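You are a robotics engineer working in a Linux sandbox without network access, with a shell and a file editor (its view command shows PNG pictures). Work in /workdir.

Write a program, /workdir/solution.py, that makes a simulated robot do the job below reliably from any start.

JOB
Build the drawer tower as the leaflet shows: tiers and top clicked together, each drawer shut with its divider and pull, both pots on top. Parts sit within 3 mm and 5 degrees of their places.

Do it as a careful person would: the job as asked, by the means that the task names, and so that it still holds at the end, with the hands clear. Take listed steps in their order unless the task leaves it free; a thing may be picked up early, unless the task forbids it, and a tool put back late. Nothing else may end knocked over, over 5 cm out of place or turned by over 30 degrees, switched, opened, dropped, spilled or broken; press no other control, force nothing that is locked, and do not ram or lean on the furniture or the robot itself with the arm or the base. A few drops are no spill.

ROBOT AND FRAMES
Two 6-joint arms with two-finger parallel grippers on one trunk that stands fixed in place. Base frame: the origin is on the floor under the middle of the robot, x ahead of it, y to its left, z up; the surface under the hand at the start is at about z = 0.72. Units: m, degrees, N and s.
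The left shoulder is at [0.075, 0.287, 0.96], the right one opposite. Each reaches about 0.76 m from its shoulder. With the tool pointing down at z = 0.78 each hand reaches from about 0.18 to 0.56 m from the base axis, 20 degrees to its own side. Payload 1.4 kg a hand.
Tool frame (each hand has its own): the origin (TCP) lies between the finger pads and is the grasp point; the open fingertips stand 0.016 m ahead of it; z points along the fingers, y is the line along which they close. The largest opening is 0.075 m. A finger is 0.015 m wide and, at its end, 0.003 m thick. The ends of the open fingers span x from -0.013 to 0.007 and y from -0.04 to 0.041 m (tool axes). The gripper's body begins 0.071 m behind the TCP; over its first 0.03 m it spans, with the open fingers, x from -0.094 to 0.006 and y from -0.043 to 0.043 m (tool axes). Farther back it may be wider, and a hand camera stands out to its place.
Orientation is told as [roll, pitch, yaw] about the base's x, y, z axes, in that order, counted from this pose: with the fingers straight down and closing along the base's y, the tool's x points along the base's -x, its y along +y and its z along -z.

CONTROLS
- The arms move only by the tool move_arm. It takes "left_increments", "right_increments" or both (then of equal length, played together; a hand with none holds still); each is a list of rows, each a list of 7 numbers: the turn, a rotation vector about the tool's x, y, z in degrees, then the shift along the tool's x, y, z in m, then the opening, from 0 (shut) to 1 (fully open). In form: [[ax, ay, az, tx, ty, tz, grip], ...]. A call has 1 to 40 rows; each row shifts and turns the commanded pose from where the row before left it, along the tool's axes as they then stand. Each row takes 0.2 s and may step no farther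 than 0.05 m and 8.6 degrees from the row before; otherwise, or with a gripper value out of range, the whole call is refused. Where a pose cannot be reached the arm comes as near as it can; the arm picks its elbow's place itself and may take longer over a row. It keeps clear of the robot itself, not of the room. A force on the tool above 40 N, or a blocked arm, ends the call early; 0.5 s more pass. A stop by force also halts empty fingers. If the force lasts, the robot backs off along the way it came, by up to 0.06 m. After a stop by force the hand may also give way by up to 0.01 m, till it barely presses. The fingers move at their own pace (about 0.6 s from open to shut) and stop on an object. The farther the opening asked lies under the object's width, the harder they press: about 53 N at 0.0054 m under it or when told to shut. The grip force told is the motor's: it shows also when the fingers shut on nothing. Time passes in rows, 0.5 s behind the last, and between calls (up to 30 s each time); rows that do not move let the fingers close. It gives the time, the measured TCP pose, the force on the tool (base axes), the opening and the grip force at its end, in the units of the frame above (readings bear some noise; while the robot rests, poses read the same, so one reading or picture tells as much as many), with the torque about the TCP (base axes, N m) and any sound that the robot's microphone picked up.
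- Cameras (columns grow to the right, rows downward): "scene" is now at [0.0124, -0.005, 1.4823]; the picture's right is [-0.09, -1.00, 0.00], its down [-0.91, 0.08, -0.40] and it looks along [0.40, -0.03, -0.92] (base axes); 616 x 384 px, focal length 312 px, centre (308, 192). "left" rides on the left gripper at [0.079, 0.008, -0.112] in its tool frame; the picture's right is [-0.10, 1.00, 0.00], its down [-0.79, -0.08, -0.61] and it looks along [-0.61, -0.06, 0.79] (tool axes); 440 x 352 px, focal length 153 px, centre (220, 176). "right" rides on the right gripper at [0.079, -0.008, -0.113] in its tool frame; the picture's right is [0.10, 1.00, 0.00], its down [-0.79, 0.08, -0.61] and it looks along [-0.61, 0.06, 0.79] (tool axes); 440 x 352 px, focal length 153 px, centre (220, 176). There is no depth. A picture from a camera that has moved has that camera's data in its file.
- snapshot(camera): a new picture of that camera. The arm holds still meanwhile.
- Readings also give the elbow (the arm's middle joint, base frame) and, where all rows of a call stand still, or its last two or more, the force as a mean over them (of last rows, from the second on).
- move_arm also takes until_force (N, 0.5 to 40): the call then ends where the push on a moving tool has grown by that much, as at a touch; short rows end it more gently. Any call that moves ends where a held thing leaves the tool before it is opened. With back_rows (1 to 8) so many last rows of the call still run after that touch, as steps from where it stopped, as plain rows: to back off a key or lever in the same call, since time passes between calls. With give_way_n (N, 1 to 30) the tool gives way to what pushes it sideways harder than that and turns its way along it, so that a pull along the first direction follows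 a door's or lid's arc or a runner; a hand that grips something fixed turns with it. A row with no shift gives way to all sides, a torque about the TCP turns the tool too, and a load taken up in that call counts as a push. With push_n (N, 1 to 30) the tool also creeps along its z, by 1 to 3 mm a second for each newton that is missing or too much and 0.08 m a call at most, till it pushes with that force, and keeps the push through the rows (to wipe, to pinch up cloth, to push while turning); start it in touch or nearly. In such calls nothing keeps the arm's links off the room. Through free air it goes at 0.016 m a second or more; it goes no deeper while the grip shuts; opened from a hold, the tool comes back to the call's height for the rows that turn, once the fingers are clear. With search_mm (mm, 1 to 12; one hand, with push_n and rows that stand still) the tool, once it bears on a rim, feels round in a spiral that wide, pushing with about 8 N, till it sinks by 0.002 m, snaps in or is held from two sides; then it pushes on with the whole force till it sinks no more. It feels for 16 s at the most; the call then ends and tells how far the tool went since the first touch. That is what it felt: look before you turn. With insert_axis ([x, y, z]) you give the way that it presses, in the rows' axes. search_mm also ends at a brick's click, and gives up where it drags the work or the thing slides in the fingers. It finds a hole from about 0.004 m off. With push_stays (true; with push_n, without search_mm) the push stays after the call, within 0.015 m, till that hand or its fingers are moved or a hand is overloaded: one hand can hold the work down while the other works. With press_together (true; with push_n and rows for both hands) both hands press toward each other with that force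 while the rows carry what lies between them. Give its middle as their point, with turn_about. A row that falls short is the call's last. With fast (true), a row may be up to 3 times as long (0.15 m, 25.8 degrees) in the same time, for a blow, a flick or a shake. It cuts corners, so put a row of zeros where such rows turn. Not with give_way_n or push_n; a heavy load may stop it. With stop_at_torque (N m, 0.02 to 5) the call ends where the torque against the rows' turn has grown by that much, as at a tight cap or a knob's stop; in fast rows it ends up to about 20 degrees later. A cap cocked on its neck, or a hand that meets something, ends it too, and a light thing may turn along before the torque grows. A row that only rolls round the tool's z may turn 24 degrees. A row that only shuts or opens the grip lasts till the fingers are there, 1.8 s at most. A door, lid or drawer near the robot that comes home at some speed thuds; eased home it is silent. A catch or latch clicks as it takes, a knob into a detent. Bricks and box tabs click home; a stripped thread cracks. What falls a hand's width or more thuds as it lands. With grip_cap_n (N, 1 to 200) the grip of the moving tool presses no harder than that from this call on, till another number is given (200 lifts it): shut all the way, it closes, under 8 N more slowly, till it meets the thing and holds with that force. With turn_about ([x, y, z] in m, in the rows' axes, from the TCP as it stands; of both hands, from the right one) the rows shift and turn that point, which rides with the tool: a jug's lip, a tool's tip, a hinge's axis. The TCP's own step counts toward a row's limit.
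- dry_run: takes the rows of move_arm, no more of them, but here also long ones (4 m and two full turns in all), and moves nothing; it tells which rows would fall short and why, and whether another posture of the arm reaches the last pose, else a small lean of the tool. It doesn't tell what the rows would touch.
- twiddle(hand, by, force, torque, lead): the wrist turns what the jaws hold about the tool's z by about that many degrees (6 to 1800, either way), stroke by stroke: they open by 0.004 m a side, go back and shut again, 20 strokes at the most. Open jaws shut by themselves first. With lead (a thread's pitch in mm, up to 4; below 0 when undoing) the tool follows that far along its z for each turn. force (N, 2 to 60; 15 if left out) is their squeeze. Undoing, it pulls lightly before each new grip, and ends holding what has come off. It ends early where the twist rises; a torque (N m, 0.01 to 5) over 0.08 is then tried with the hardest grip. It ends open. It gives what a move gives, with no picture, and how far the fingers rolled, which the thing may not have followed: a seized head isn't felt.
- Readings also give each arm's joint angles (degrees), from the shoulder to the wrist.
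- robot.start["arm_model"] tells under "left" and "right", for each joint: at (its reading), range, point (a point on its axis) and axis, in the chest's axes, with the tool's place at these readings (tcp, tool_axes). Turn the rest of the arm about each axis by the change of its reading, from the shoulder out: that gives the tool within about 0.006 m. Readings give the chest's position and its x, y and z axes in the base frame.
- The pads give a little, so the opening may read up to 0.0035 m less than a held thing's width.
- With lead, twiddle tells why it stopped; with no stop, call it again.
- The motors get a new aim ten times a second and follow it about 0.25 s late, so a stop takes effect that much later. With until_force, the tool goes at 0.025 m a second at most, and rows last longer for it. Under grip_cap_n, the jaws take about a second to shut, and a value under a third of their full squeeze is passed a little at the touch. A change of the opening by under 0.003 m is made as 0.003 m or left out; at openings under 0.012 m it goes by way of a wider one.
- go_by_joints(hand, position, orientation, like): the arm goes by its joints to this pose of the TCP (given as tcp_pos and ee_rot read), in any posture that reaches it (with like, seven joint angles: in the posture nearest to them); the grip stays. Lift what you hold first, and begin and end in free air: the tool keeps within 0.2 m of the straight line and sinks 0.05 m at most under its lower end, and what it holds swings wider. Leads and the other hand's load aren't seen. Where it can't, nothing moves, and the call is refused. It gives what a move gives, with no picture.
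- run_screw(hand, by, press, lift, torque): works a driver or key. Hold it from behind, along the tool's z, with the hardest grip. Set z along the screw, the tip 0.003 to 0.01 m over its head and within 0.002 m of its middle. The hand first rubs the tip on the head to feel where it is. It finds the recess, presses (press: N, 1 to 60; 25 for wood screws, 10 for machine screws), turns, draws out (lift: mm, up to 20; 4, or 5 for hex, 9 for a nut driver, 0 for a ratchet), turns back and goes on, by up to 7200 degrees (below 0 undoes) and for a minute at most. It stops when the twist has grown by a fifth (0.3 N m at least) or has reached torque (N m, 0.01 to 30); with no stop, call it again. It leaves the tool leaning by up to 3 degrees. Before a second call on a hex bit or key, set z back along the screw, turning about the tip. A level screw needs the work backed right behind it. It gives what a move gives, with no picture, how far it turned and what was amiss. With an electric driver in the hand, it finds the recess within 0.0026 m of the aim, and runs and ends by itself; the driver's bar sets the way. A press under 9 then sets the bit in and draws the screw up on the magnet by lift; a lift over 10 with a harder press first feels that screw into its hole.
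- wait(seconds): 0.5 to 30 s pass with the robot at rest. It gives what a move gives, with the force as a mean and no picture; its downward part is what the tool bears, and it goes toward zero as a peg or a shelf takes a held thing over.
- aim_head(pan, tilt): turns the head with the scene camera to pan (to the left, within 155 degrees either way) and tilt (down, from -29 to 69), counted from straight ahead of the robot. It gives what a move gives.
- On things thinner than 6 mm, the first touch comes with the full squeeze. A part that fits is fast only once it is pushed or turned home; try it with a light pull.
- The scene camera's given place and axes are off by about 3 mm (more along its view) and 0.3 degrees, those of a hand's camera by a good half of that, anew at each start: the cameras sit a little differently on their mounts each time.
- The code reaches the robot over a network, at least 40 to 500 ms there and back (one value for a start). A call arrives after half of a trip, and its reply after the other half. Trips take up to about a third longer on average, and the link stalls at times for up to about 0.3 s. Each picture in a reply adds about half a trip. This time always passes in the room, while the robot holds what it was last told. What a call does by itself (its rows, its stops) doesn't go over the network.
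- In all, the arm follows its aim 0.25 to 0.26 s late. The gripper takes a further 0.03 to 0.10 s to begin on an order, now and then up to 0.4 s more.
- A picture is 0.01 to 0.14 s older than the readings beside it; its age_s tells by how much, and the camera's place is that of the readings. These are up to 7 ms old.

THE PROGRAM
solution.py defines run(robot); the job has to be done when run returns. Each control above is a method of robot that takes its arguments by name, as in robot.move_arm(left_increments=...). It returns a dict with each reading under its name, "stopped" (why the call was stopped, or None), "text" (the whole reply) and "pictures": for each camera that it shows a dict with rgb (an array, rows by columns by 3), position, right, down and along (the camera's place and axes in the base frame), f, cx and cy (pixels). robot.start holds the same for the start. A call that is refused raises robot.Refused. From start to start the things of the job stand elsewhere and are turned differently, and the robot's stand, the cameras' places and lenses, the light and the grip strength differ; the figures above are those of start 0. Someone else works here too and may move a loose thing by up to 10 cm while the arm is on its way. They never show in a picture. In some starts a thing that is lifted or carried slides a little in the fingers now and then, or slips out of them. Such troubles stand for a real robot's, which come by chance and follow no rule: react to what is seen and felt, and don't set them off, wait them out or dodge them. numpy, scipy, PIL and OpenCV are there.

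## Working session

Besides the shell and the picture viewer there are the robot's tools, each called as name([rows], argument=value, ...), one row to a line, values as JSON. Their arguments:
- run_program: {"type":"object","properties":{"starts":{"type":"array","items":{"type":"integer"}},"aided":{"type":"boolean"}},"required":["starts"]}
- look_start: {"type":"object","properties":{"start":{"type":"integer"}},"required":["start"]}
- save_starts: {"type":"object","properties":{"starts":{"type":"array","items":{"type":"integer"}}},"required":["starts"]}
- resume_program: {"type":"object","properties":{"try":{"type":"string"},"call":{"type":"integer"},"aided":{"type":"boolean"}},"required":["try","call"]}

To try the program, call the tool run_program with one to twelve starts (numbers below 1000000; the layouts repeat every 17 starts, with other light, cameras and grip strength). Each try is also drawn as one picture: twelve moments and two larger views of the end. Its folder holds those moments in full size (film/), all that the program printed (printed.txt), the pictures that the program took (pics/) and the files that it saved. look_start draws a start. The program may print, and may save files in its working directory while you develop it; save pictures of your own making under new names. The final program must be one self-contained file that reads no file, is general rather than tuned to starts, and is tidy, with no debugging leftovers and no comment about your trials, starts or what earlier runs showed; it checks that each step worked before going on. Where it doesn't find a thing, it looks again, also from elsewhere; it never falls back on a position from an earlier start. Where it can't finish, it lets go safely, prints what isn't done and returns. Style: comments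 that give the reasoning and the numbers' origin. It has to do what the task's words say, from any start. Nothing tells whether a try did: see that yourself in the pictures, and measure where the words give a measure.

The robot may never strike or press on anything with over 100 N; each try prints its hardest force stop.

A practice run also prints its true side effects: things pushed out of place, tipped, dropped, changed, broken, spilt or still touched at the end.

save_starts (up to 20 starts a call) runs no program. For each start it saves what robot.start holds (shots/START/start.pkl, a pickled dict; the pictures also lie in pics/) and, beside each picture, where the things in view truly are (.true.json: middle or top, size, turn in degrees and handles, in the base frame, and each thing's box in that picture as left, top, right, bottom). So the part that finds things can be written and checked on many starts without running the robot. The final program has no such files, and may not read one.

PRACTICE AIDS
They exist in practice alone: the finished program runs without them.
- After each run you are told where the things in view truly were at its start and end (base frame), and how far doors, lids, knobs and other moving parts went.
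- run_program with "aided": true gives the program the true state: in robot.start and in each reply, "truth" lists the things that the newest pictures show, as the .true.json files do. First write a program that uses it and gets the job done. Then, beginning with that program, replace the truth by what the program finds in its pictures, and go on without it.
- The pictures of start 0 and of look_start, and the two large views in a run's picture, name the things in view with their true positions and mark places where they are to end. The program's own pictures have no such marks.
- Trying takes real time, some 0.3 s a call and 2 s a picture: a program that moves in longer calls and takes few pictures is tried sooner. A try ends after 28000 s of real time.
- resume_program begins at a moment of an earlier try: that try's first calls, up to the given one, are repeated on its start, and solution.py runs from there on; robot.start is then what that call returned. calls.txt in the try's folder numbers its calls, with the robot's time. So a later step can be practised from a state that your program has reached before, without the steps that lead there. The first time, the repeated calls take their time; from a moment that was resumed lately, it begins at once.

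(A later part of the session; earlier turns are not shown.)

```bash
cd /workdir && cat src/60_planner.py
```

```text
# ---------------------------------------------------------------------------------------------
# Planning: grasps, free places and routes.
# ---------------------------------------------------------------------------------------------

TIP = 0.016  # from the TCP to the fingertips
X, Y, Z = np.eye(3)
SIGHT = unit(np.array([-0.079, 0, 0.112]))  # from a hand's camera to its TCP
LEANS = np.radians([0, 15, -15, 30, -30, 42, -42])
SKEWS = np.radians([(0, 0), (0, 14), (0, -14), (14, 0), (-14, 0), (0, 26), (0, -26), (24, 0), (-24, 0), (33, 0), (-33, 0)])
FINGER_SKIN = {side: FINGERS[side].skin(5 * MM) for side in (-1, 1)}
BODY_SKIN = np.vstack([PALM.skin(20 * MM), STALK.skin(15 * MM)])
WAYS_UP = sorted(itertools.product([0 * Z, *circle(0.025, 0, 8), *circle(0.06, 0, 8), *circle(0.12, 0, 8)], np.radians([0, 12, 24, 36])),
                 key=lambda way: np.linalg.norm(way[0]) + 0.15 * way[1])

# A grasp tells the tool's pose in the part's frame, and how much deeper the fingertips then feel for the board.
Grasp = namedtuple('Grasp', 'pose width opening cost feel', defaults=[0.0])
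Move = namedtuple('Move', 'arm grasp goal skew')


def gripper_skin(opening):
    return np.vstack([FINGER_SKIN[side] + Y * side * opening / 2 for side in (-1, 1)] + [BODY_SKIN])


def admits(shape, grasp, along):
    """Whether the gripper keeps off the part, open, and also nearly shut and 2 mm off along the pads."""
    nearly_shut = carry(grasp.pose, gripper_skin(grasp.width + 2 * MM))
    return shape.distance(carry(grasp.pose, gripper_skin(grasp.opening))).min() > 1.9 * MM \
        and all(shape.distance(nearly_shut + error * MM * along).min() > 0.5 * MM for error in (-2, 2))


def pinches(shape, top, along, width, depth, spots=(0,), leans=LEANS, gaps=(8,), cost=0.0):
    """Grasps from above (sizes in mm) of a wall that runs through the point top. The tool may lean
    only within the wall's plane, or the pads would not lie flat."""
    grasps = []
    for spot, lean, gap, x in itertools.product(spots, leans, gaps, (along, -along)):
        R = turn(lean * np.cross(x, Z)) @ np.c_[x, np.cross(x, Z), -Z]
        tool = pose((top + spot * along - (depth - 6 * np.sin(abs(lean))) * Z) * MM - TIP * R[:, 2], R)
        shallow = max(0, 0.57 + (R @ SIGHT)[2]) / 0.2  # a camera that hangs low sees a seat edge on
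        penalty = cost + (lean / (35 * DEG)) ** 2 + shallow ** 2 + (max(gaps) - gap) / 4
        grasps.append(Grasp(tool, width * MM, (width + 2 * gap) * MM, penalty))
    return [grasp for grasp in grasps if admits(shape, grasp, along)]


def all_round(shape, middle, closing, width, beyond):
    """Grasps of a fallen part from any side, the fingertips so far beyond a middle (sizes in mm).
    The nearer one is to a grasp from above, the better the part can be stood up with it."""
    grasps = []
    for angle, y in itertools.product(np.arange(0, 360, 10) * DEG, (closing, -closing)):
        z = turn(angle * closing) @ np.roll(closing, 1)
        tool = pose((middle + beyond * z) * MM - TIP * z, np.c_[np.cross(y, z), y, z])
        grasps.append(Grasp(tool, width * MM, (width + 14) * MM, 2 + np.arccos(-z[2]) / (10 * DEG)))
    return [grasp for grasp in grasps if admits(shape, grasp, grasp.pose[:3, 0])]


def flat_pinches():
    """Grasps of a divider that lies flat: across its long edges, and best near one end, with the
    fingers' broad side outward. That leaves room for the other hand."""
    grasps = []
    for (spot, cost), end, face, lean, short in itertools.product(((32, 6), (38, 7), (8, 20), (-8, 20)), (1, -1), (1, -1), LEANS[:3], (2, 6)):
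        R = turn(lean * Z) @ np.c_[-end * X, end * face * Z, face * Y]
        tool = pose(np.array([end * spot, -face * short, 15]) * MM - TIP * R[:, 2], R)
        grasps.append(Grasp(tool, 30 * MM, 42 * MM, cost + short / 4 + abs(lean) / (10 * DEG), (short + 5) * MM))
    return grasps


def set_down(shape, grasp):
    """How a part is let go, counted from standing. If the hand would have to lean too far to stand it
    up, it is let go tipped and falls onto its base or a side; with a finger under it, it is laid flat."""
    lean = np.arccos(np.clip(-grasp.pose[2, 2], -1, 1))
    if lean < 46 * DEG:
        return np.eye(4)
    R = turn((lean - 35 * DEG * (not grasp.feel)) * unit(np.cross(Z, grasp.pose[:3, 2])))
    return pose(np.r_[-R[:2] @ shape.middle, -(shape.outline @ R[2]).min()], R)


def skewed(grasp, skew):
    """A grasp with the pads tipped or twisted against the part's faces; the squeeze takes the part along."""
    (tip, twist), pad = skew, carry(grasp.pose, 0.6 * TIP * Z)
    return grasp._replace(pose=turned_about(pad, tip * grasp.pose[:3, 0] + twist * Z) @ grasp.pose,
                          opening=min(grasp.opening + 0.015 * abs(tip) + 0.02 * abs(twist), FULL_OPENING))


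def all_grasps():
    sides = (-1, 1)
    return {
        TIER: [g for s in sides for g in pinches(TIER, (s * 47.5, 0, 44), Y, 9, 25, (-12, 5, 22), gaps=(8, 5))]
        + pinches(TIER, (0, 59.75, 44), X, 4.5, 22, (-10, 10), gaps=(8, 5), cost=0.5),
        TRAY: [g for s in sides for g in pinches(TRAY, (s * 50.5, 0, 21), Y, 3, 10, (s * 8, s * 24), gaps=(7, 5))
               + pinches(TRAY, (0, s * 60.5, 21), X, 3, 10, (s * 16, s * 24), gaps=(7, 5), cost=0.3)],
        DRAWER: pinches(DRAWER, (0, -57.9, 35), X, 3, 11, (-19, 19), gaps=(7, 5))
        + pinches(DRAWER, (0, -57.9, 35), X, 3, 20, (-22, 22), gaps=(7, 5))
        + pinches(DRAWER, (0, 57.9, 35), X, 3, 20, (-8, 8), gaps=(7, 5))
        + [g for s in sides for g in pinches(DRAWER, (s * 40.9, 0, 35), Y, 3, 16, (-10, -24, 32), gaps=(7, 5))],
        PULL: pinches(PULL, (0, 0, 19), X, 24, 15, gaps=(7, 5)) + pinches(PULL, (0, -8.5, 19), Y, 16, 15, gaps=(7, 5))
        + pinches(PULL, (0, 7, 19), Y, 30, 15, gaps=(7, 5)),
        DIVIDER: pinches(DIVIDER, (0, 0, 30), X, 3, 13, (-8, 0, 8), gaps=(7,)),
        POT: [g for along in (X, Y) for g in pinches(POT, (0, 0, 34), along, 40, 18, gaps=(8, 5))],
        CUP: [g for angle in np.arange(0, 180, 22.5) * DEG
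              for g in pinches(CUP, (0, 0, 60), turn(angle * Z) @ X, 44, 24, gaps=(8, 5))],
    }


def fallen_grasps():
    return {
        PULL: all_round(PULL, (0, 0, 9.75), Y, 24, 6) + all_round(PULL, (0, -8.5, 9.75), X, 16, 3),
        DIVIDER: flat_pinches(),
        POT: all_round(POT, (0, 0, 17), X, 40, 4) + all_round(POT, (0, 0, 17), Y, 40, 4),
        CUP: all_round(CUP, (0, 0, 30), X, 44, 8),
    }


def clearance(points, obstacles, enough=0.03):
    """The least distance of some points from the obstacles and the board, if it is less than enough."""
    least = min(enough, points[:, 2].min() - BOARD_TOP)
    for solid, T, _ in obstacles:
        local = carry(inverse(T), points)
        local = local[((local > solid.low - enough) & (local < solid.high + enough)).all(1)]
        if len(local):
            least = min(least, solid.distance(local).min())
    return least


def crowding(T, grasp, stages, obstacles):
    """Inf if the gripper would touch something at any stage of holding a part at pose T; else a small
    cost. It may be open at all stages but those that tilt the part."""
    points = [carry(stage @ T @ grasp.pose, gripper_skin(opening)) for stage in stages
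              for opening in (grasp.width, grasp.opening) if opening == grasp.width or tilt_of(stage) < DEG]
    room = clearance(np.vstack(points), obstacles)
    return max(0.0, 1 - room / (6 * MM)) if room > 1.5 * MM else np.inf


def posture_cost(arm, tools):
    """Inf out of reach; grows near the joints' limits and the trunk, as the elbow straightens (at 14
    degrees), and near postures that have just led to a setback."""
    angles, margin = arm.hand.solve(tools)
    room, elbow = arm.hand.trunk_room(angles), angles[:, 2]
    cost = (np.maximum([1.8 - margin / (10 * DEG), 1.5 - room / 0.012, 2.75 - elbow / (20 * DEG)], 0) ** 2).sum(0)
    cost += sum(1.5 * np.exp(-((angles - other) ** 2).sum(1) / (30 * DEG) ** 2) for other in arm.shunned)
    return np.where((margin > 5 * DEG) & (room > 1 * MM) & (elbow > 27 * DEG), cost, np.inf)


def skid(arm, tool):
    """How far the soft arm lets the fingertips skid aside for each mm that it aims below what they touch."""
    angles = arm.hand.solve([tool])[0][0]
    motion = arm.chain.forward(angles)[1][:3] @ arm.give(angles, 1, carry(tool, TIP * Z))
    return motion / motion[2]


def rising(height):
    """The stages of a way straight up. A stage is a motion, in base axes, away from where a part stands."""
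    return [pose(Z * height * share) for share in (0, 1 / 3, 2 / 3, 1)]


def on_board(thing):
    """A part that has fallen beside the board is planned for as if it lay as high as the others."""
    return lifted(thing.pose, max(0, BOARD_TOP - carry(thing.pose, thing.shape.outline)[:, 2].min()))


def taking(thing):
    return rising(thing.shape.high[2] / 2 + 0.02)


PLAIN_LIFT = rising(0.04)


def grasp_costs(arm, poses, grasps, stages):
    """For each pose of a part and each grasp: the cost of the worst stage."""
    tools = (np.asarray(poses)[:, None] @ np.array([grasp.pose for grasp in grasps])).reshape(-1, 4, 4)
    costs = np.full(len(tools), np.inf)
    wrists = tools[:, :3, 3] - 0.2 * tools[:, :3, 2]
    near = np.flatnonzero(np.linalg.norm(wrists - arm.chain.points[0], axis=1) < 0.6)
    costs[near] = 0
    for stage in stages:
        if len(near):
            costs[near] = np.maximum(costs[near], posture_cost(arm, stage @ tools[near]))
            near = near[np.isfinite(costs[near])]
    return costs.reshape(len(poses), -1) + [grasp.cost / 2 for grasp in grasps]


class Planner:
    def __init__(self, bench):
        self.bench, self.grasps, self.fallen_grasps = bench, all_grasps(), fallen_grasps()

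    def holds(self, thing, T, grasps, stages, obstacles=None):
        """The costs of all the ways to hold a part at pose T, by (arm, index of the grasp)."""
        obstacles = obstacles or self.bench.obstacles([thing])
        crowded = functools.cache(lambda index: crowding(T, grasps[index], stages, obstacles))
        costs = {(arm, index): cost + crowded(index) for arm in self.bench.arms
                 for index, cost in enumerate(grasp_costs(arm, [T], grasps, stages)[0]) if np.isfinite(cost)}
        return {way: cost for way, cost in costs.items() if np.isfinite(cost)}

    def room_map(self, besides, reserved=()):
        """Returns a function that tells how far points on the board are from all that stands there."""
        corner, cell = np.array([0.0, -0.8]), 4 * MM
        free = np.ones((200, 400), np.uint8)
        for solid, T, _ in [*self.bench.obstacles(besides), *reserved]:
            if solid is not PLATE:
                outline = (carry(T, np.vstack(solid.lumps))[:, :2] - corner) / cell
                cv2.fillConvexPoly(free, cv2.convexHull(outline[:, ::-1].round().astype(np.int32)), 0)
        room = cv2.distanceTransform(free, cv2.DIST_L2, 5) * cell
        return lambda points: lookup(room, (points[..., 1::-1] - corner[::-1]) / cell)

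    def free_poses(self, thing, reserved=(), pitch=0.025):
        """Poses on the board where the part would stand clear of everything, with a cost for tight ones."""
        shape, board = thing.shape, self.bench.board
        half = (shape.high - shape.low)[:2] / 2
        footprint = np.array([(x, y, 0) for x in np.linspace(-1, 1, 7) for y in np.linspace(-1, 1, 7)]) * np.r_[half, 0]
        spots = itertools.product(*(np.arange(-size, size, pitch) for size in BOARD_HALF))
        turns = np.arange(16) * 22.5 * DEG
        poses = np.array([board @ upright(x, y, 0) for x, y in spots])[:, None] @ [upright(0, 0, 0, a) for a in turns]
        poses = poses.reshape(-1, 4, 4)
        points = footprint @ poses[:, :3, :3].swapaxes(1, 2) + poses[:, None, :3, 3]
        room = self.room_map([thing], reserved)(points).min(1)
        # It may overhang a little, but not stand where the plate hides it.
        good = (room > 0.012) & (self.bench.off_board(points).max(1) < 0.25 * half.min()) & (poses[:, 0, 3] > 0.235)
        return poses[good], np.maximum(1 - room[good] / 0.03, 0)

    def grasps_of(self, thing):
        """If the part is held, the grasp as it now is comes first."""
        held = [arm.grasp._replace(pose=inverse(thing.local)) for arm in self.bench.arms if arm.held is thing]
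        return held + self.grasps[thing.shape] + self.fallen_grasps.get(thing.shape, []) * bool(thing.fallen)

    def approaches(self, thing):
        """The part's grasps at each skew. A big part that was twisted would sweep its neighbours aside."""
        for skew in SKEWS:
            if thing.shape in (PULL, POT) or not skew[1]:
                yield skew, [skewed(grasp, skew) for grasp in self.grasps_of(thing)]

    def ways_to_take(self, thing, obstacles=None):
        """The costs of the ways to get hold of a part, and the least skew that allows any."""
        for arm in self.bench.arms:
            if arm.held is thing:
                return {(arm, 0): 0.0}, SKEWS[0]
        for skew, grasps in self.approaches(thing):
            if ways := self.holds(thing, on_board(thing), grasps, taking(thing), obstacles):
                return ways, skew
        return {}, SKEWS[0]

    def in_the_way(self, thing, staying):
        """One of the fewest loose neighbours without which the part could be taken, or None."""
        movable = [other for other in self.bench.loose() if other is not thing and other not in staying
                   and other.shape is not DIVIDER and distances(other.pose, thing.pose) < 0.35]
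        options, obstacles, T = [], self.bench.obstacles([thing, *movable]), on_board(thing)
        for skew, grasps in self.approaches(thing):
            for (_, index), cost in self.holds(thing, T, grasps, taking(thing), obstacles).items():
                met = [other for other in movable if np.isinf(crowding(T, grasps[index], taking(thing), [other.solid]))]
                options.append((cost + 4 * len(met) + 6 * np.linalg.norm(skew), met))
        met = min(options, key=first_of, default=(0, []))[1]
        return max(met, key=lambda other: len(self.ways_to_take(other)[0]), default=None)

    def plan(self, thing, goals, tower, reserved=()):
        """The next move toward one of the goals, each a pose with its stages: straight there, or else to
        a free place where a better grasp can be had. Without goals, just to a free place, from which
        it can be taken again once the tower stands."""
        grasps = self.grasps_of(thing)
        starts, skew = self.ways_to_take(thing)
        ends = {}
        for goal, stages in goals:
            for (arm, index), cost in self.holds(thing, goal, grasps, stages).items():
                if thing.shape is PULL:  # it rides 2.5 mm on the wall before it drops, with 2 mm to spare along it
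                    cost += min((skid(arm, goal @ grasps[index].pose) @ goal[:3, 0] / 0.4) ** 2, 4)
                if cost < ends.get((arm, index), (np.inf,))[0]:
                    ends[arm, index] = cost, goal
        best = min(((starts[way] + 2 * cost, Move(way[0], grasps[way[1]], goal, skew))
                    for way, (cost, goal) in ends.items() if way in starts), key=first_of, default=(np.inf, None))
        detour = 20 if thing.shape is DIVIDER else 3  # out of its holder, a divider only just stands
        least = detour + 2 * min((cost for cost, _ in ends.values()), default=0)
        if not starts or (goals and not ends) or best[0] < least + min(starts.values()):
            return best[1]

        poses, costs = self.free_poses(thing, [tower, *reserved])
        if not len(poses):
            return best[1]
        costs = costs + 2 * np.linalg.norm(poses[:, :3, 3] - thing.pose[:3, 3], axis=1)
        nearest = np.min([np.linalg.norm(poses[:, :2, 3] - arm.chain.points[0, :2], axis=1) for arm in self.bench.arms], 0)
        costs += 10 * np.maximum(nearest - 0.38, 0)
        chosen = np.random.default_rng(0).permutation(len(poses))[:500]
        poses, costs = poses[chosen], costs[chosen]
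        laid = [grasp._replace(pose=set_down(thing.shape, grasp) @ grasp.pose) for grasp in grasps]

        def leg(ways):
            cheapest = sorted(ways, key=ways.get)[:14]
            return cheapest, np.hstack([ways[arm, index] + grasp_costs(arm, poses, [laid[index]], PLAIN_LIFT[::3])
                                        for arm, index in cheapest])

        def roomiest(T, ways, costs):
            least = np.inf, None
            for k in np.argsort(costs):
                if costs[k] < least[0]:
                    least = min(least, (costs[k] + crowding(T, laid[ways[k][1]], PLAIN_LIFT, obstacles), ways[k]), key=first_of)
            return least

        first, down = leg(starts)
        second, up = leg({way: 2 * cost for way, (cost, _) in ends.items()}) if goals else ([], np.zeros((len(poses), 1)))
        obstacles = self.bench.obstacles([thing]) + [tower] * (not goals)
        bounds = detour + costs + down.min(1) + up.min(1)
        for i in np.argsort(bounds)[:200]:
            if bounds[i] < best[0]:
                cost, way = roomiest(poses[i], first, down[i])
                total = detour + costs[i] + cost + (roomiest(poses[i], second, up[i])[0] if goals and way else 0)
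                if total < best[0]:
                    grasp = grasps[way[1]]
                    best = total, Move(way[0], grasp, poses[i] @ set_down(thing.shape, grasp), skew)
        return best[1]

    def meeting(self, giver):
        """How the other hand can take the divider over, with the pose in the air at which they meet; or None.
        With their narrow sides facing, the robot lets its hands come to 3 cm from each other."""
        taker = next(arm for arm in self.bench.arms if arm is not giver)
        held, obstacles = self.grasps_of(giver.held)[0], self.bench.obstacles([giver.held])
        grasps = [grasp for grasp in self.grasps[DIVIDER] if grasp.pose[0, 0] * held.pose[0, 3] > 0.99 * abs(held.pose[0, 3])
                  and abs(grasp.pose[0, 3] - held.pose[0, 3]) > 0.03]
        if not grasps:
            return None
        poses = [pose((x, y, z), turn(yaw * Z) @ turn(roll * X)) for x, y, z, yaw, roll in itertools.product(
            (0.3, 0.38), (-0.08, 0, 0.08), (0.9, 0.97), np.arange(24) * 15 * DEG, np.radians([-60, -45, -30, 30, 45, 60]))]
        costs = grasp_costs(giver, poses, [held], PLAIN_LIFT[:1]) + grasp_costs(taker, poses, grasps, PLAIN_LIFT[::3])
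        for i, k in zip(*np.unravel_index(np.argsort(costs, None), costs.shape)):
            if np.isfinite(costs[i, k]) and all(clearance(carry(poses[i] @ grasp.pose, gripper_skin(grasp.opening)), obstacles) > 0.025
                                                for grasp in (held, grasps[k])):
                return Move(taker, grasps[k], poses[i], SKEWS[0])
        return None

    def route(self, arm, goal):
        """Angles from where the arm is to the goal's angles, rising no higher than it must; or None."""
        points = gripper_skin(arm.reading('gripper_width'))
        if arm.held:
            points = np.vstack([points, carry(arm.held.local, arm.held.shape.outline)])
        riders = [thing for thing in self.bench.things if thing.rides_on(arm.hand)]
        obstacles = self.bench.obstacles(riders)
        for other in self.bench.arms:
            obstacles = obstacles + (other.solids() if other is not arm else [])
        ends = np.array([arm.hand.angles, goal])
        tools = arm.hand.poses(ends)
        room = np.array([clearance(carry(T, points), obstacles) for T in tools])
        trunk_room = arm.hand.trunk_room(ends)

        def clear(a, b, widening):
            """Next to its ends a route can't have more room than they have; from there it widens to 2 cm."""
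            steps = np.linspace(a, b, int(np.abs(b - a).max() / (2 * DEG)) + 2)
            for T, gap in zip(arm.hand.poses(steps), arm.hand.trunk_room(steps)):
                gained = widening * distances(tools, T) - 2 * MM
                if gap < min(0.012, *(trunk_room + gained)) or clearance(carry(T, points), obstacles) < min(0.02, *(room + gained)):
                    return False
            return True

        @functools.cache
        def way_up(k, height, widening):
            """Straight up from an end if that can be; else aslant, or leaning to reach farther."""
            T = lifted(tools[k], max(0, height - tools[k][2, 3]))
            across = np.cross(unit(np.r_[T[:2, 3] - arm.chain.points[0, :2], 0]), Z)
            angles, margin = arm.hand.solve([moved(T, np.r_[shift, lean * across]) for shift, lean in WAYS_UP], ends[k])
            return next((up for up in angles[(margin > 2 * DEG) & (angles[:, 2] > 24 * DEG)][:20]
                         if clear(ends[k], up, widening)), None)

        # Loose parts may have been moved, so all but short ways lead over the tallest of them.
        low = min(T[2, 3] for T in tools)
        if np.linalg.norm((tools[0] - tools[1])[:2, 3]) > 0.04:
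            low = max(low, *(T[2, 3] - carry(T, points)[:, 2].min() + BOARD_TOP + CUP.high[2] + 0.02 for T in tools))
        middle = arm.hand.solve([pose((0.32, arm.chain.points[0, 1] * 0.7, 0.99), FINGERS_DOWN)])[0][0]
        for widening, via, height in itertools.product((0.1, 0), ([], [middle]), np.arange(low, max(1.03, low + 0.01), 0.03)):
            path = [way_up(0, height, widening), *via, way_up(1, height, widening)]
            if all(angles is not None for angles in path) and all(clear(a, b, widening) for a, b in zip(path, path[1:])):
                path = [ends[0], *path, goal]
                return [b for a, b in zip(path, path[1:]) if np.abs(b - a).max() > 1e-3] or [goal]
        return None

    def viewpoints(self, arm, target, distance, face=None):
        """Angles, with their costs, from which the hand's camera sees a point well from above, and
        a face with this normal not edge on."""
        sight = unit(turn(14 * DEG * Y) @ arm.mount[:3, 2])  # a little beyond the fingertips
        tools = []
        for yaw, lean, pitch in itertools.product(np.arange(0, 360, 30) * DEG, (0, 20 * DEG), (0, 20 * DEG, 35 * DEG)):
            outward = unit(np.r_[target[:2] - arm.chain.points[0, :2], 0])
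            R = turn(pitch * np.cross(outward, Z)) @ turn(yaw * Z) @ FINGERS_DOWN @ turn(lean * Y)
            tools.append(pose(target - R @ (sight * distance + arm.mount[:3, 3]), R))
        tools = np.array(tools)
        sights = tools[:, :3, :3] @ sight
        costs = posture_cost(arm, tools) + 3 * (1 + sights[:, 2])
        if face is not None:
            costs += 10 * np.maximum(0.45 - np.abs(sights @ face), 0)
        points, obstacles = gripper_skin(arm.opening), self.bench.obstacles()
        order = [i for i in np.argsort(costs) if np.isfinite(costs[i]) and clearance(carry(tools[i], points), obstacles) > 0.02]
        return [(costs[i], angles) for i, angles in zip(order, arm.hand.solve(tools[order])[0])] if order else []
```

```bash
cd /workdir && cat src/70_handling.py
```

```text
# ---------------------------------------------------------------------------------------------
# Handling: looking, taking and putting down.
# ---------------------------------------------------------------------------------------------

class Setback(Exception):
    """A step did not go as planned; it is taken up again from what is then seen."""


def angles_for(arm, tool):
    angles, margin = arm.hand.solve([tool])
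    if margin[0] < 0:
        raise Setback('out of reach')
    return angles[0]


def above(thing, tool, gap):
    """The tool's pose, lifted until the fingertips are that far above the part."""
    top = carry(thing.pose, thing.shape.outline)[:, 2].max()
    return lifted(tool, top + gap - carry(tool, TIP * Z)[2])


def short_of(thing, tool, gap):
    """Where the way into a grasp begins: over a part that stands, and back along the fingers from one that is tilted."""
    return above(thing, tool, gap) if tilt_of(thing.pose) < 8 * DEG else tool @ pose(-(0.025 + gap) * Z)


class Handling:
    def __init__(self, robot):
        self.bench = Bench(robot)
        self.planner = Planner(self.bench)
        self.parked = set()

    def travel(self, arm, angles, opening=None):
        """Only one arm is over the board at a time."""
        for other in self.bench.arms:
            if other is not arm:
                self.park(other)
        self.parked.discard(arm)
        arm.bound_for = angles
        self.go(arm, angles, opening)

    def go(self, arm, angles, opening=None):
        """Where the robot stops short of its own trunk, nothing has been touched, and another way is tried."""
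        for _ in range(3):
            arm.regain_step()
            path, barred = self.planner.route(arm, angles), len(arm.hand.barred)
            if path is None:
                raise Setback('there is no free way')
            arm.opening = arm.opening if opening is None else opening
            arrived = arm.follow(path)
            self.check_grip(arm)
            if arrived:
                return
            if len(arm.hand.barred) == barred:
                break
        raise Setback('the arm was stopped on its way')

    def travel_to(self, arm, tool, opening=None):
        self.travel(arm, angles_for(arm, tool), opening)

    def park(self, arm):
        """Beside the board and high up, where the arm hides nothing from the head's camera."""
        if arm not in self.parked:
            place = pose((0.25, np.copysign(0.42, arm.chain.points[0, 1]), 1.0), FINGERS_DOWN)
            self.go(arm, arm.hand.solve([place])[0][0])
            self.parked.add(arm)

    def park_both(self):
        for arm in sorted(self.bench.arms, key=lambda arm: -arm.hand.pose[2, 3]):
            self.park(arm)

    def slide(self, arm, *tools, **options):
        path = arm.line(*tools)
        arrived = path is not None and arm.follow(path, **options)
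        self.check_grip(arm)
        if not arrived:
            raise Setback('a straight move fell short')

    def settle(self, arm, tool, within, tries=3):
        """Each move ends about 0.6 mm off by chance, and more after a long one, so correct and read again."""
        for _ in range(tries):
            miss = motion_to(tool, arm.hand.pose)
            if np.linalg.norm(miss[:3]) + 0.03 * np.linalg.norm(miss[3:]) < within:
                break
            self.slide(arm, tool)

    def press(self, arm, angles, force):
        """Presses straight down at the fingertips, which touch at these angles."""
        tip = carry(arm.hand.poses(angles), TIP * Z)
        if not arm.follow([angles], pace=0.008, free=False, extra=[arm.give(angles, force, tip)]):
            raise Setback('the press was stopped')
        arm.in_step &= force < 24  # from about 28 N on, the robot shifts its commanded pose without a word

    def look(self, arm, wanted=()):
        return self.bench.observe(self.bench.close_view(arm), wanted)

    def views_of(self, target, count, distance=0.2, face=None):
        """Takes a hand's camera to unlike places from which it sees a point; yields the arm each time."""
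        options = [(cost, arm, angles) for arm in self.bench.arms if not arm.held
                   for cost, angles in self.planner.viewpoints(arm, target, distance, face)]
        return self.visit(options, count)

    def visit(self, options, count):
        visited = []
        while options and len(visited) < count:
            costs = [cost + 0.5 * (arm in self.parked) - 1.5 * min((np.linalg.norm(angles - other) for other in visited), default=0)
                     for cost, arm, angles in options]
            _, arm, angles = options.pop(int(np.argmin(costs)))
            visited.append(angles)
            self.travel(arm, angles)
            yield arm

    def take_stock(self):
        bench = self.bench
        self.park_both()
        if bench.board is None:
            view = bench.overview()
            bench.find_board(view)
            bench.survey(view, bench.things)
        for arm in bench.arms:
            self.calibrate(arm)
        self.find_missing()
        bench.fixed += [(HOLDER, divider.pose, 'wood') for divider in bench.dividers if divider.found]

    def calibrate(self, arm):
        """Pictures of the big parts from unlike postures tell how the arm's readings are off."""
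        marks = self.bench.marks()
        marks.sort(key=lambda thing: np.linalg.norm(thing.pose[:2, 3] - (0.4, arm.chain.points[0, 1] / 2)))
        options = [(cost, arm, angles) for mark in marks[:4]
                   for cost, angles in self.planner.viewpoints(arm, mark.pose[:3, 3], 0.26)]
        good = 0
        for _ in self.visit(options, 6):
            good += bool(self.look(arm))
            if good == 3:
                break

    def find_missing(self):
        """Looks for the parts whose place is not known: with the head's camera, then with the hands'."""
        bench = self.bench

        def missing():
            return [thing for thing in bench.things if not thing.found]

        if missing():
            self.park_both()
            view = bench.overview()
            bench.survey(view, [thing for thing in missing() if thing.losses < 2], 0.12)  # from afar, a fallen part may seem to stand
            self.find_fallen(view, missing())
        for x, y in itertools.product((-0.11, 0.09), (-0.3, -0.1, 0.1, 0.3)):
            for arm in self.views_of(carry(bench.board, np.array([x, y, 0])), 1, 0.28) if missing() else ():
                view = bench.close_view(arm)
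                bench.observe(view)
                bench.survey(view, missing(), 0.12)
                self.find_fallen(view, missing())
        for thing in missing():
            thing.forget()

    def find_fallen(self, view, things):
        """Looks from three sides at the blobs of their colours that a view shows."""
        bench, eye = self.bench, view.frame.pose
        leads = {thing: [bench.perch(view, spot) for spot in bench.seeds(view, thing, 0.12)[:2]]
                 for thing in things if thing.losses > 1}
        for thing, spots in leads.items():
            while spots and not thing.found:
                spot, sightings = spots.pop(0), [(view, eye)]
                for face in (X, Y, Z):
                    for arm in self.views_of(spot, 1, 0.19 + 1.5 * thing.shape.radius, face):
                        close_view = bench.close_view(arm)
                        bench.observe(close_view)
                        sightings.append((close_view, arm.camera.pose))
                if len(sightings) > 2:
                    bench.locate(thing, sightings, spot)

    def check_stock(self):
        for thing in self.bench.moved_things(self.bench.overview()):
            thing.forget()
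        self.find_missing()

    def examine(self, arm, thing):
        """Finds a loose part anew in a picture from close by."""
        bench = self.bench
        view = bench.close_view(arm)
        if thing.fallen:
            return thing in bench.observe(view, [thing])
        if thing.examined and thing in bench.observe(view, [thing]):
            return True
        if not thing.examined:
            bench.observe(view, besides=[thing])
        score, T = bench.match(view, thing, thing.pose[:3, 3], 0.012)
        thing.examined = (score > 0.7 * FAIR_SCORE and bench.adopt(view, thing, T, 0.3)) or bool(bench.survey(view, [thing], 0.12))
        return thing.examined

    def inspect(self, thing):
        face = thing.pose[:3, 1] if thing.shape is DIVIDER else None
        if not any(self.examine(arm, thing) for arm in self.views_of(carry(thing.pose, thing.shape.middle), 2, face=face)):
            thing.forget()
            raise Setback(f'the {thing.name} is not in its place')

    def take(self, thing, choose):
        """Picks a loose part up, by the move that choose() gives (if any) once the part has been seen closely."""
        if isinstance(thing.carrier, Hand):
            return choose()
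        # A pull is too small for the head's camera to tell its turn; the hand that takes a divider sees it edge on.
        if thing.shape in (PULL, DIVIDER) and not thing.examined and not thing.fallen:
            self.inspect(thing)
        for _ in range(4):
            move = choose()
            if move is None:
                return None
            arm, approach, believed = move.arm, skewed(move.grasp, move.skew), thing.pose
            self.travel_to(arm, short_of(thing, thing.pose @ approach.pose, 0.02), approach.opening)
            if not self.examine(arm, thing):
                self.inspect(thing)
                continue
            thing.turn_nearest_to(believed)
            if alongside(thing.pose, believed, 8, 8):
                try:
                    tool = self.grasp(arm, thing, move.grasp, move.skew)
                except Setback:
                    thing.forget(upset=True)
                    raise
                self.slide(arm, lifted(tool, 0.03))
                return move
        raise Setback(f'the {thing.name} was elsewhere each time')

    def grasp(self, arm, thing, grasp, skew):
        """Gets hold of the part. Returns the tool's pose at which it did."""
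        approach = skewed(grasp, skew)
        tool = thing.pose @ approach.pose
        self.slide(arm, short_of(thing, tool, 0.005), tool)
        self.settle(arm, tool, 1.5 * MM)
        if grasp.feel:
            self.slide(arm, tool @ pose(grasp.feel * Z), pace=0.003, free=False)
        error = motion_to(inverse(arm.hand.pose) @ thing.pose @ approach.pose, np.eye(4))
        if skew.any():  # a hard grip would jam the part against the board or in its holder
            arm.grip(0.0, grip_cap_n=6)
            arm.follow(arm.line(lifted(tool, 0.015)) or [], pace=0.005, free=False)
        if not -4.5 * MM < arm.grip(0.0, grip_cap_n=200) - grasp.width < 2 * MM or arm.reading('gripper_width') < 1 * MM:
            arm.grip(approach.opening)
            raise Setback(f'the fingers missed the {thing.name}')
        # The pads square the part up and centre it; within their plane it stays as it stood.
        across = np.abs(grasp.pose[:3, 1])
        thing.put(arm.hand.pose @ moved(np.eye(4), error * (1, 0, 1, 0, 1, 0)) @ inverse(grasp.pose),
                  spread(0.6, 0.6) + spread(4, 4) * np.r_[1 - across, across] * np.linalg.norm(skew), arm.hand,
                  remembered=np.r_[1 - across, across])
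        arm.held, arm.grasp = thing, grasp
        return tool

    def hand_over(self, giver, move):
        thing, (taker, grasp, T, skew) = giver.held, move
        self.travel_to(giver, T @ inverse(thing.local))
        self.watch(giver)
        self.parked.discard(taker)
        taker.bound_for = angles_for(taker, short_of(thing, thing.pose @ grasp.pose, 0.03))
        self.go(taker, taker.bound_for, grasp.opening)
        self.look(taker, [thing])
        self.grasp(taker, thing, grasp, skew)
        self.release(giver)
        self.withdraw(giver, giver.hand.pose @ pose(-0.05 * Z))
        self.park(giver)
        self.watch(taker)

    def release(self, arm):
        arm.grip(arm.grasp.opening)
        arm.held = None

    def watch(self, arm, others=()):
        """Looks at the held part, and at other things. Returns those that the picture bears out."""
        seen = self.look(arm, [arm.held, *others])
        self.check_grip(arm)
        return seen

    def check_grip(self, arm):
        thing = arm.held
        if thing and arm.reading('gripper_width') < arm.grasp.width / 3:
            arm.held = None
            thing.forget(upset=True)
            raise Setback(f'the {thing.name} has slipped out')

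    def withdraw(self, arm, tool):
        """Straight toward a pose, as far as the arm reaches."""
        way = motion_to(tool, arm.hand.pose)
        lines = (arm.line(moved(arm.hand.pose, share * way)) for share in (1, 0.7, 0.45, 0.2))
        arm.follow(next((line for line in lines if line), []), pace=0.02)

    def back_off(self, arm):
        """Up out of whatever the hand has got into."""
        if arm.hand.pose[2, 3] < 0.96:
            self.withdraw(arm, lifted(arm.hand.pose, 0.06))
        arm.regain_step()

    def put_down(self, arm, goal):
        thing = arm.held
        self.travel_to(arm, lifted(goal, 0.025) @ inverse(thing.local))
        self.watch(arm)
        tool = goal @ inverse(thing.local)
        self.slide(arm, lifted(tool, 0.006))
        self.slide(arm, lifted(tool, -0.002), free=False)
        self.watch(arm)
        T = thing.pose
        if (thing.shape.outline @ (T - goal)[2, :3] + (T - goal)[2, 3]).max() > 9 * MM:  # half the height of a pull
            raise Setback(f'something has been put where the {thing.name} was to go')
        self.release(arm)
        thing.put(upright(*T[:2, 3], BOARD_TOP, yaw_of(T)), standing(1.5, 1.5), remembered=(1, 1, 0, 0, 0, 1))
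        self.withdraw(arm, above(thing, arm.hand.pose, 0.02))
        if tilt_of(goal) > DEG:
            thing.forget(upset=True)
            self.find_missing()
        elif not self.examine(arm, thing):
            self.inspect(thing)
        if thing.fallen or not thing.found:
            raise Setback(f'the {thing.name} does not stand yet')
```

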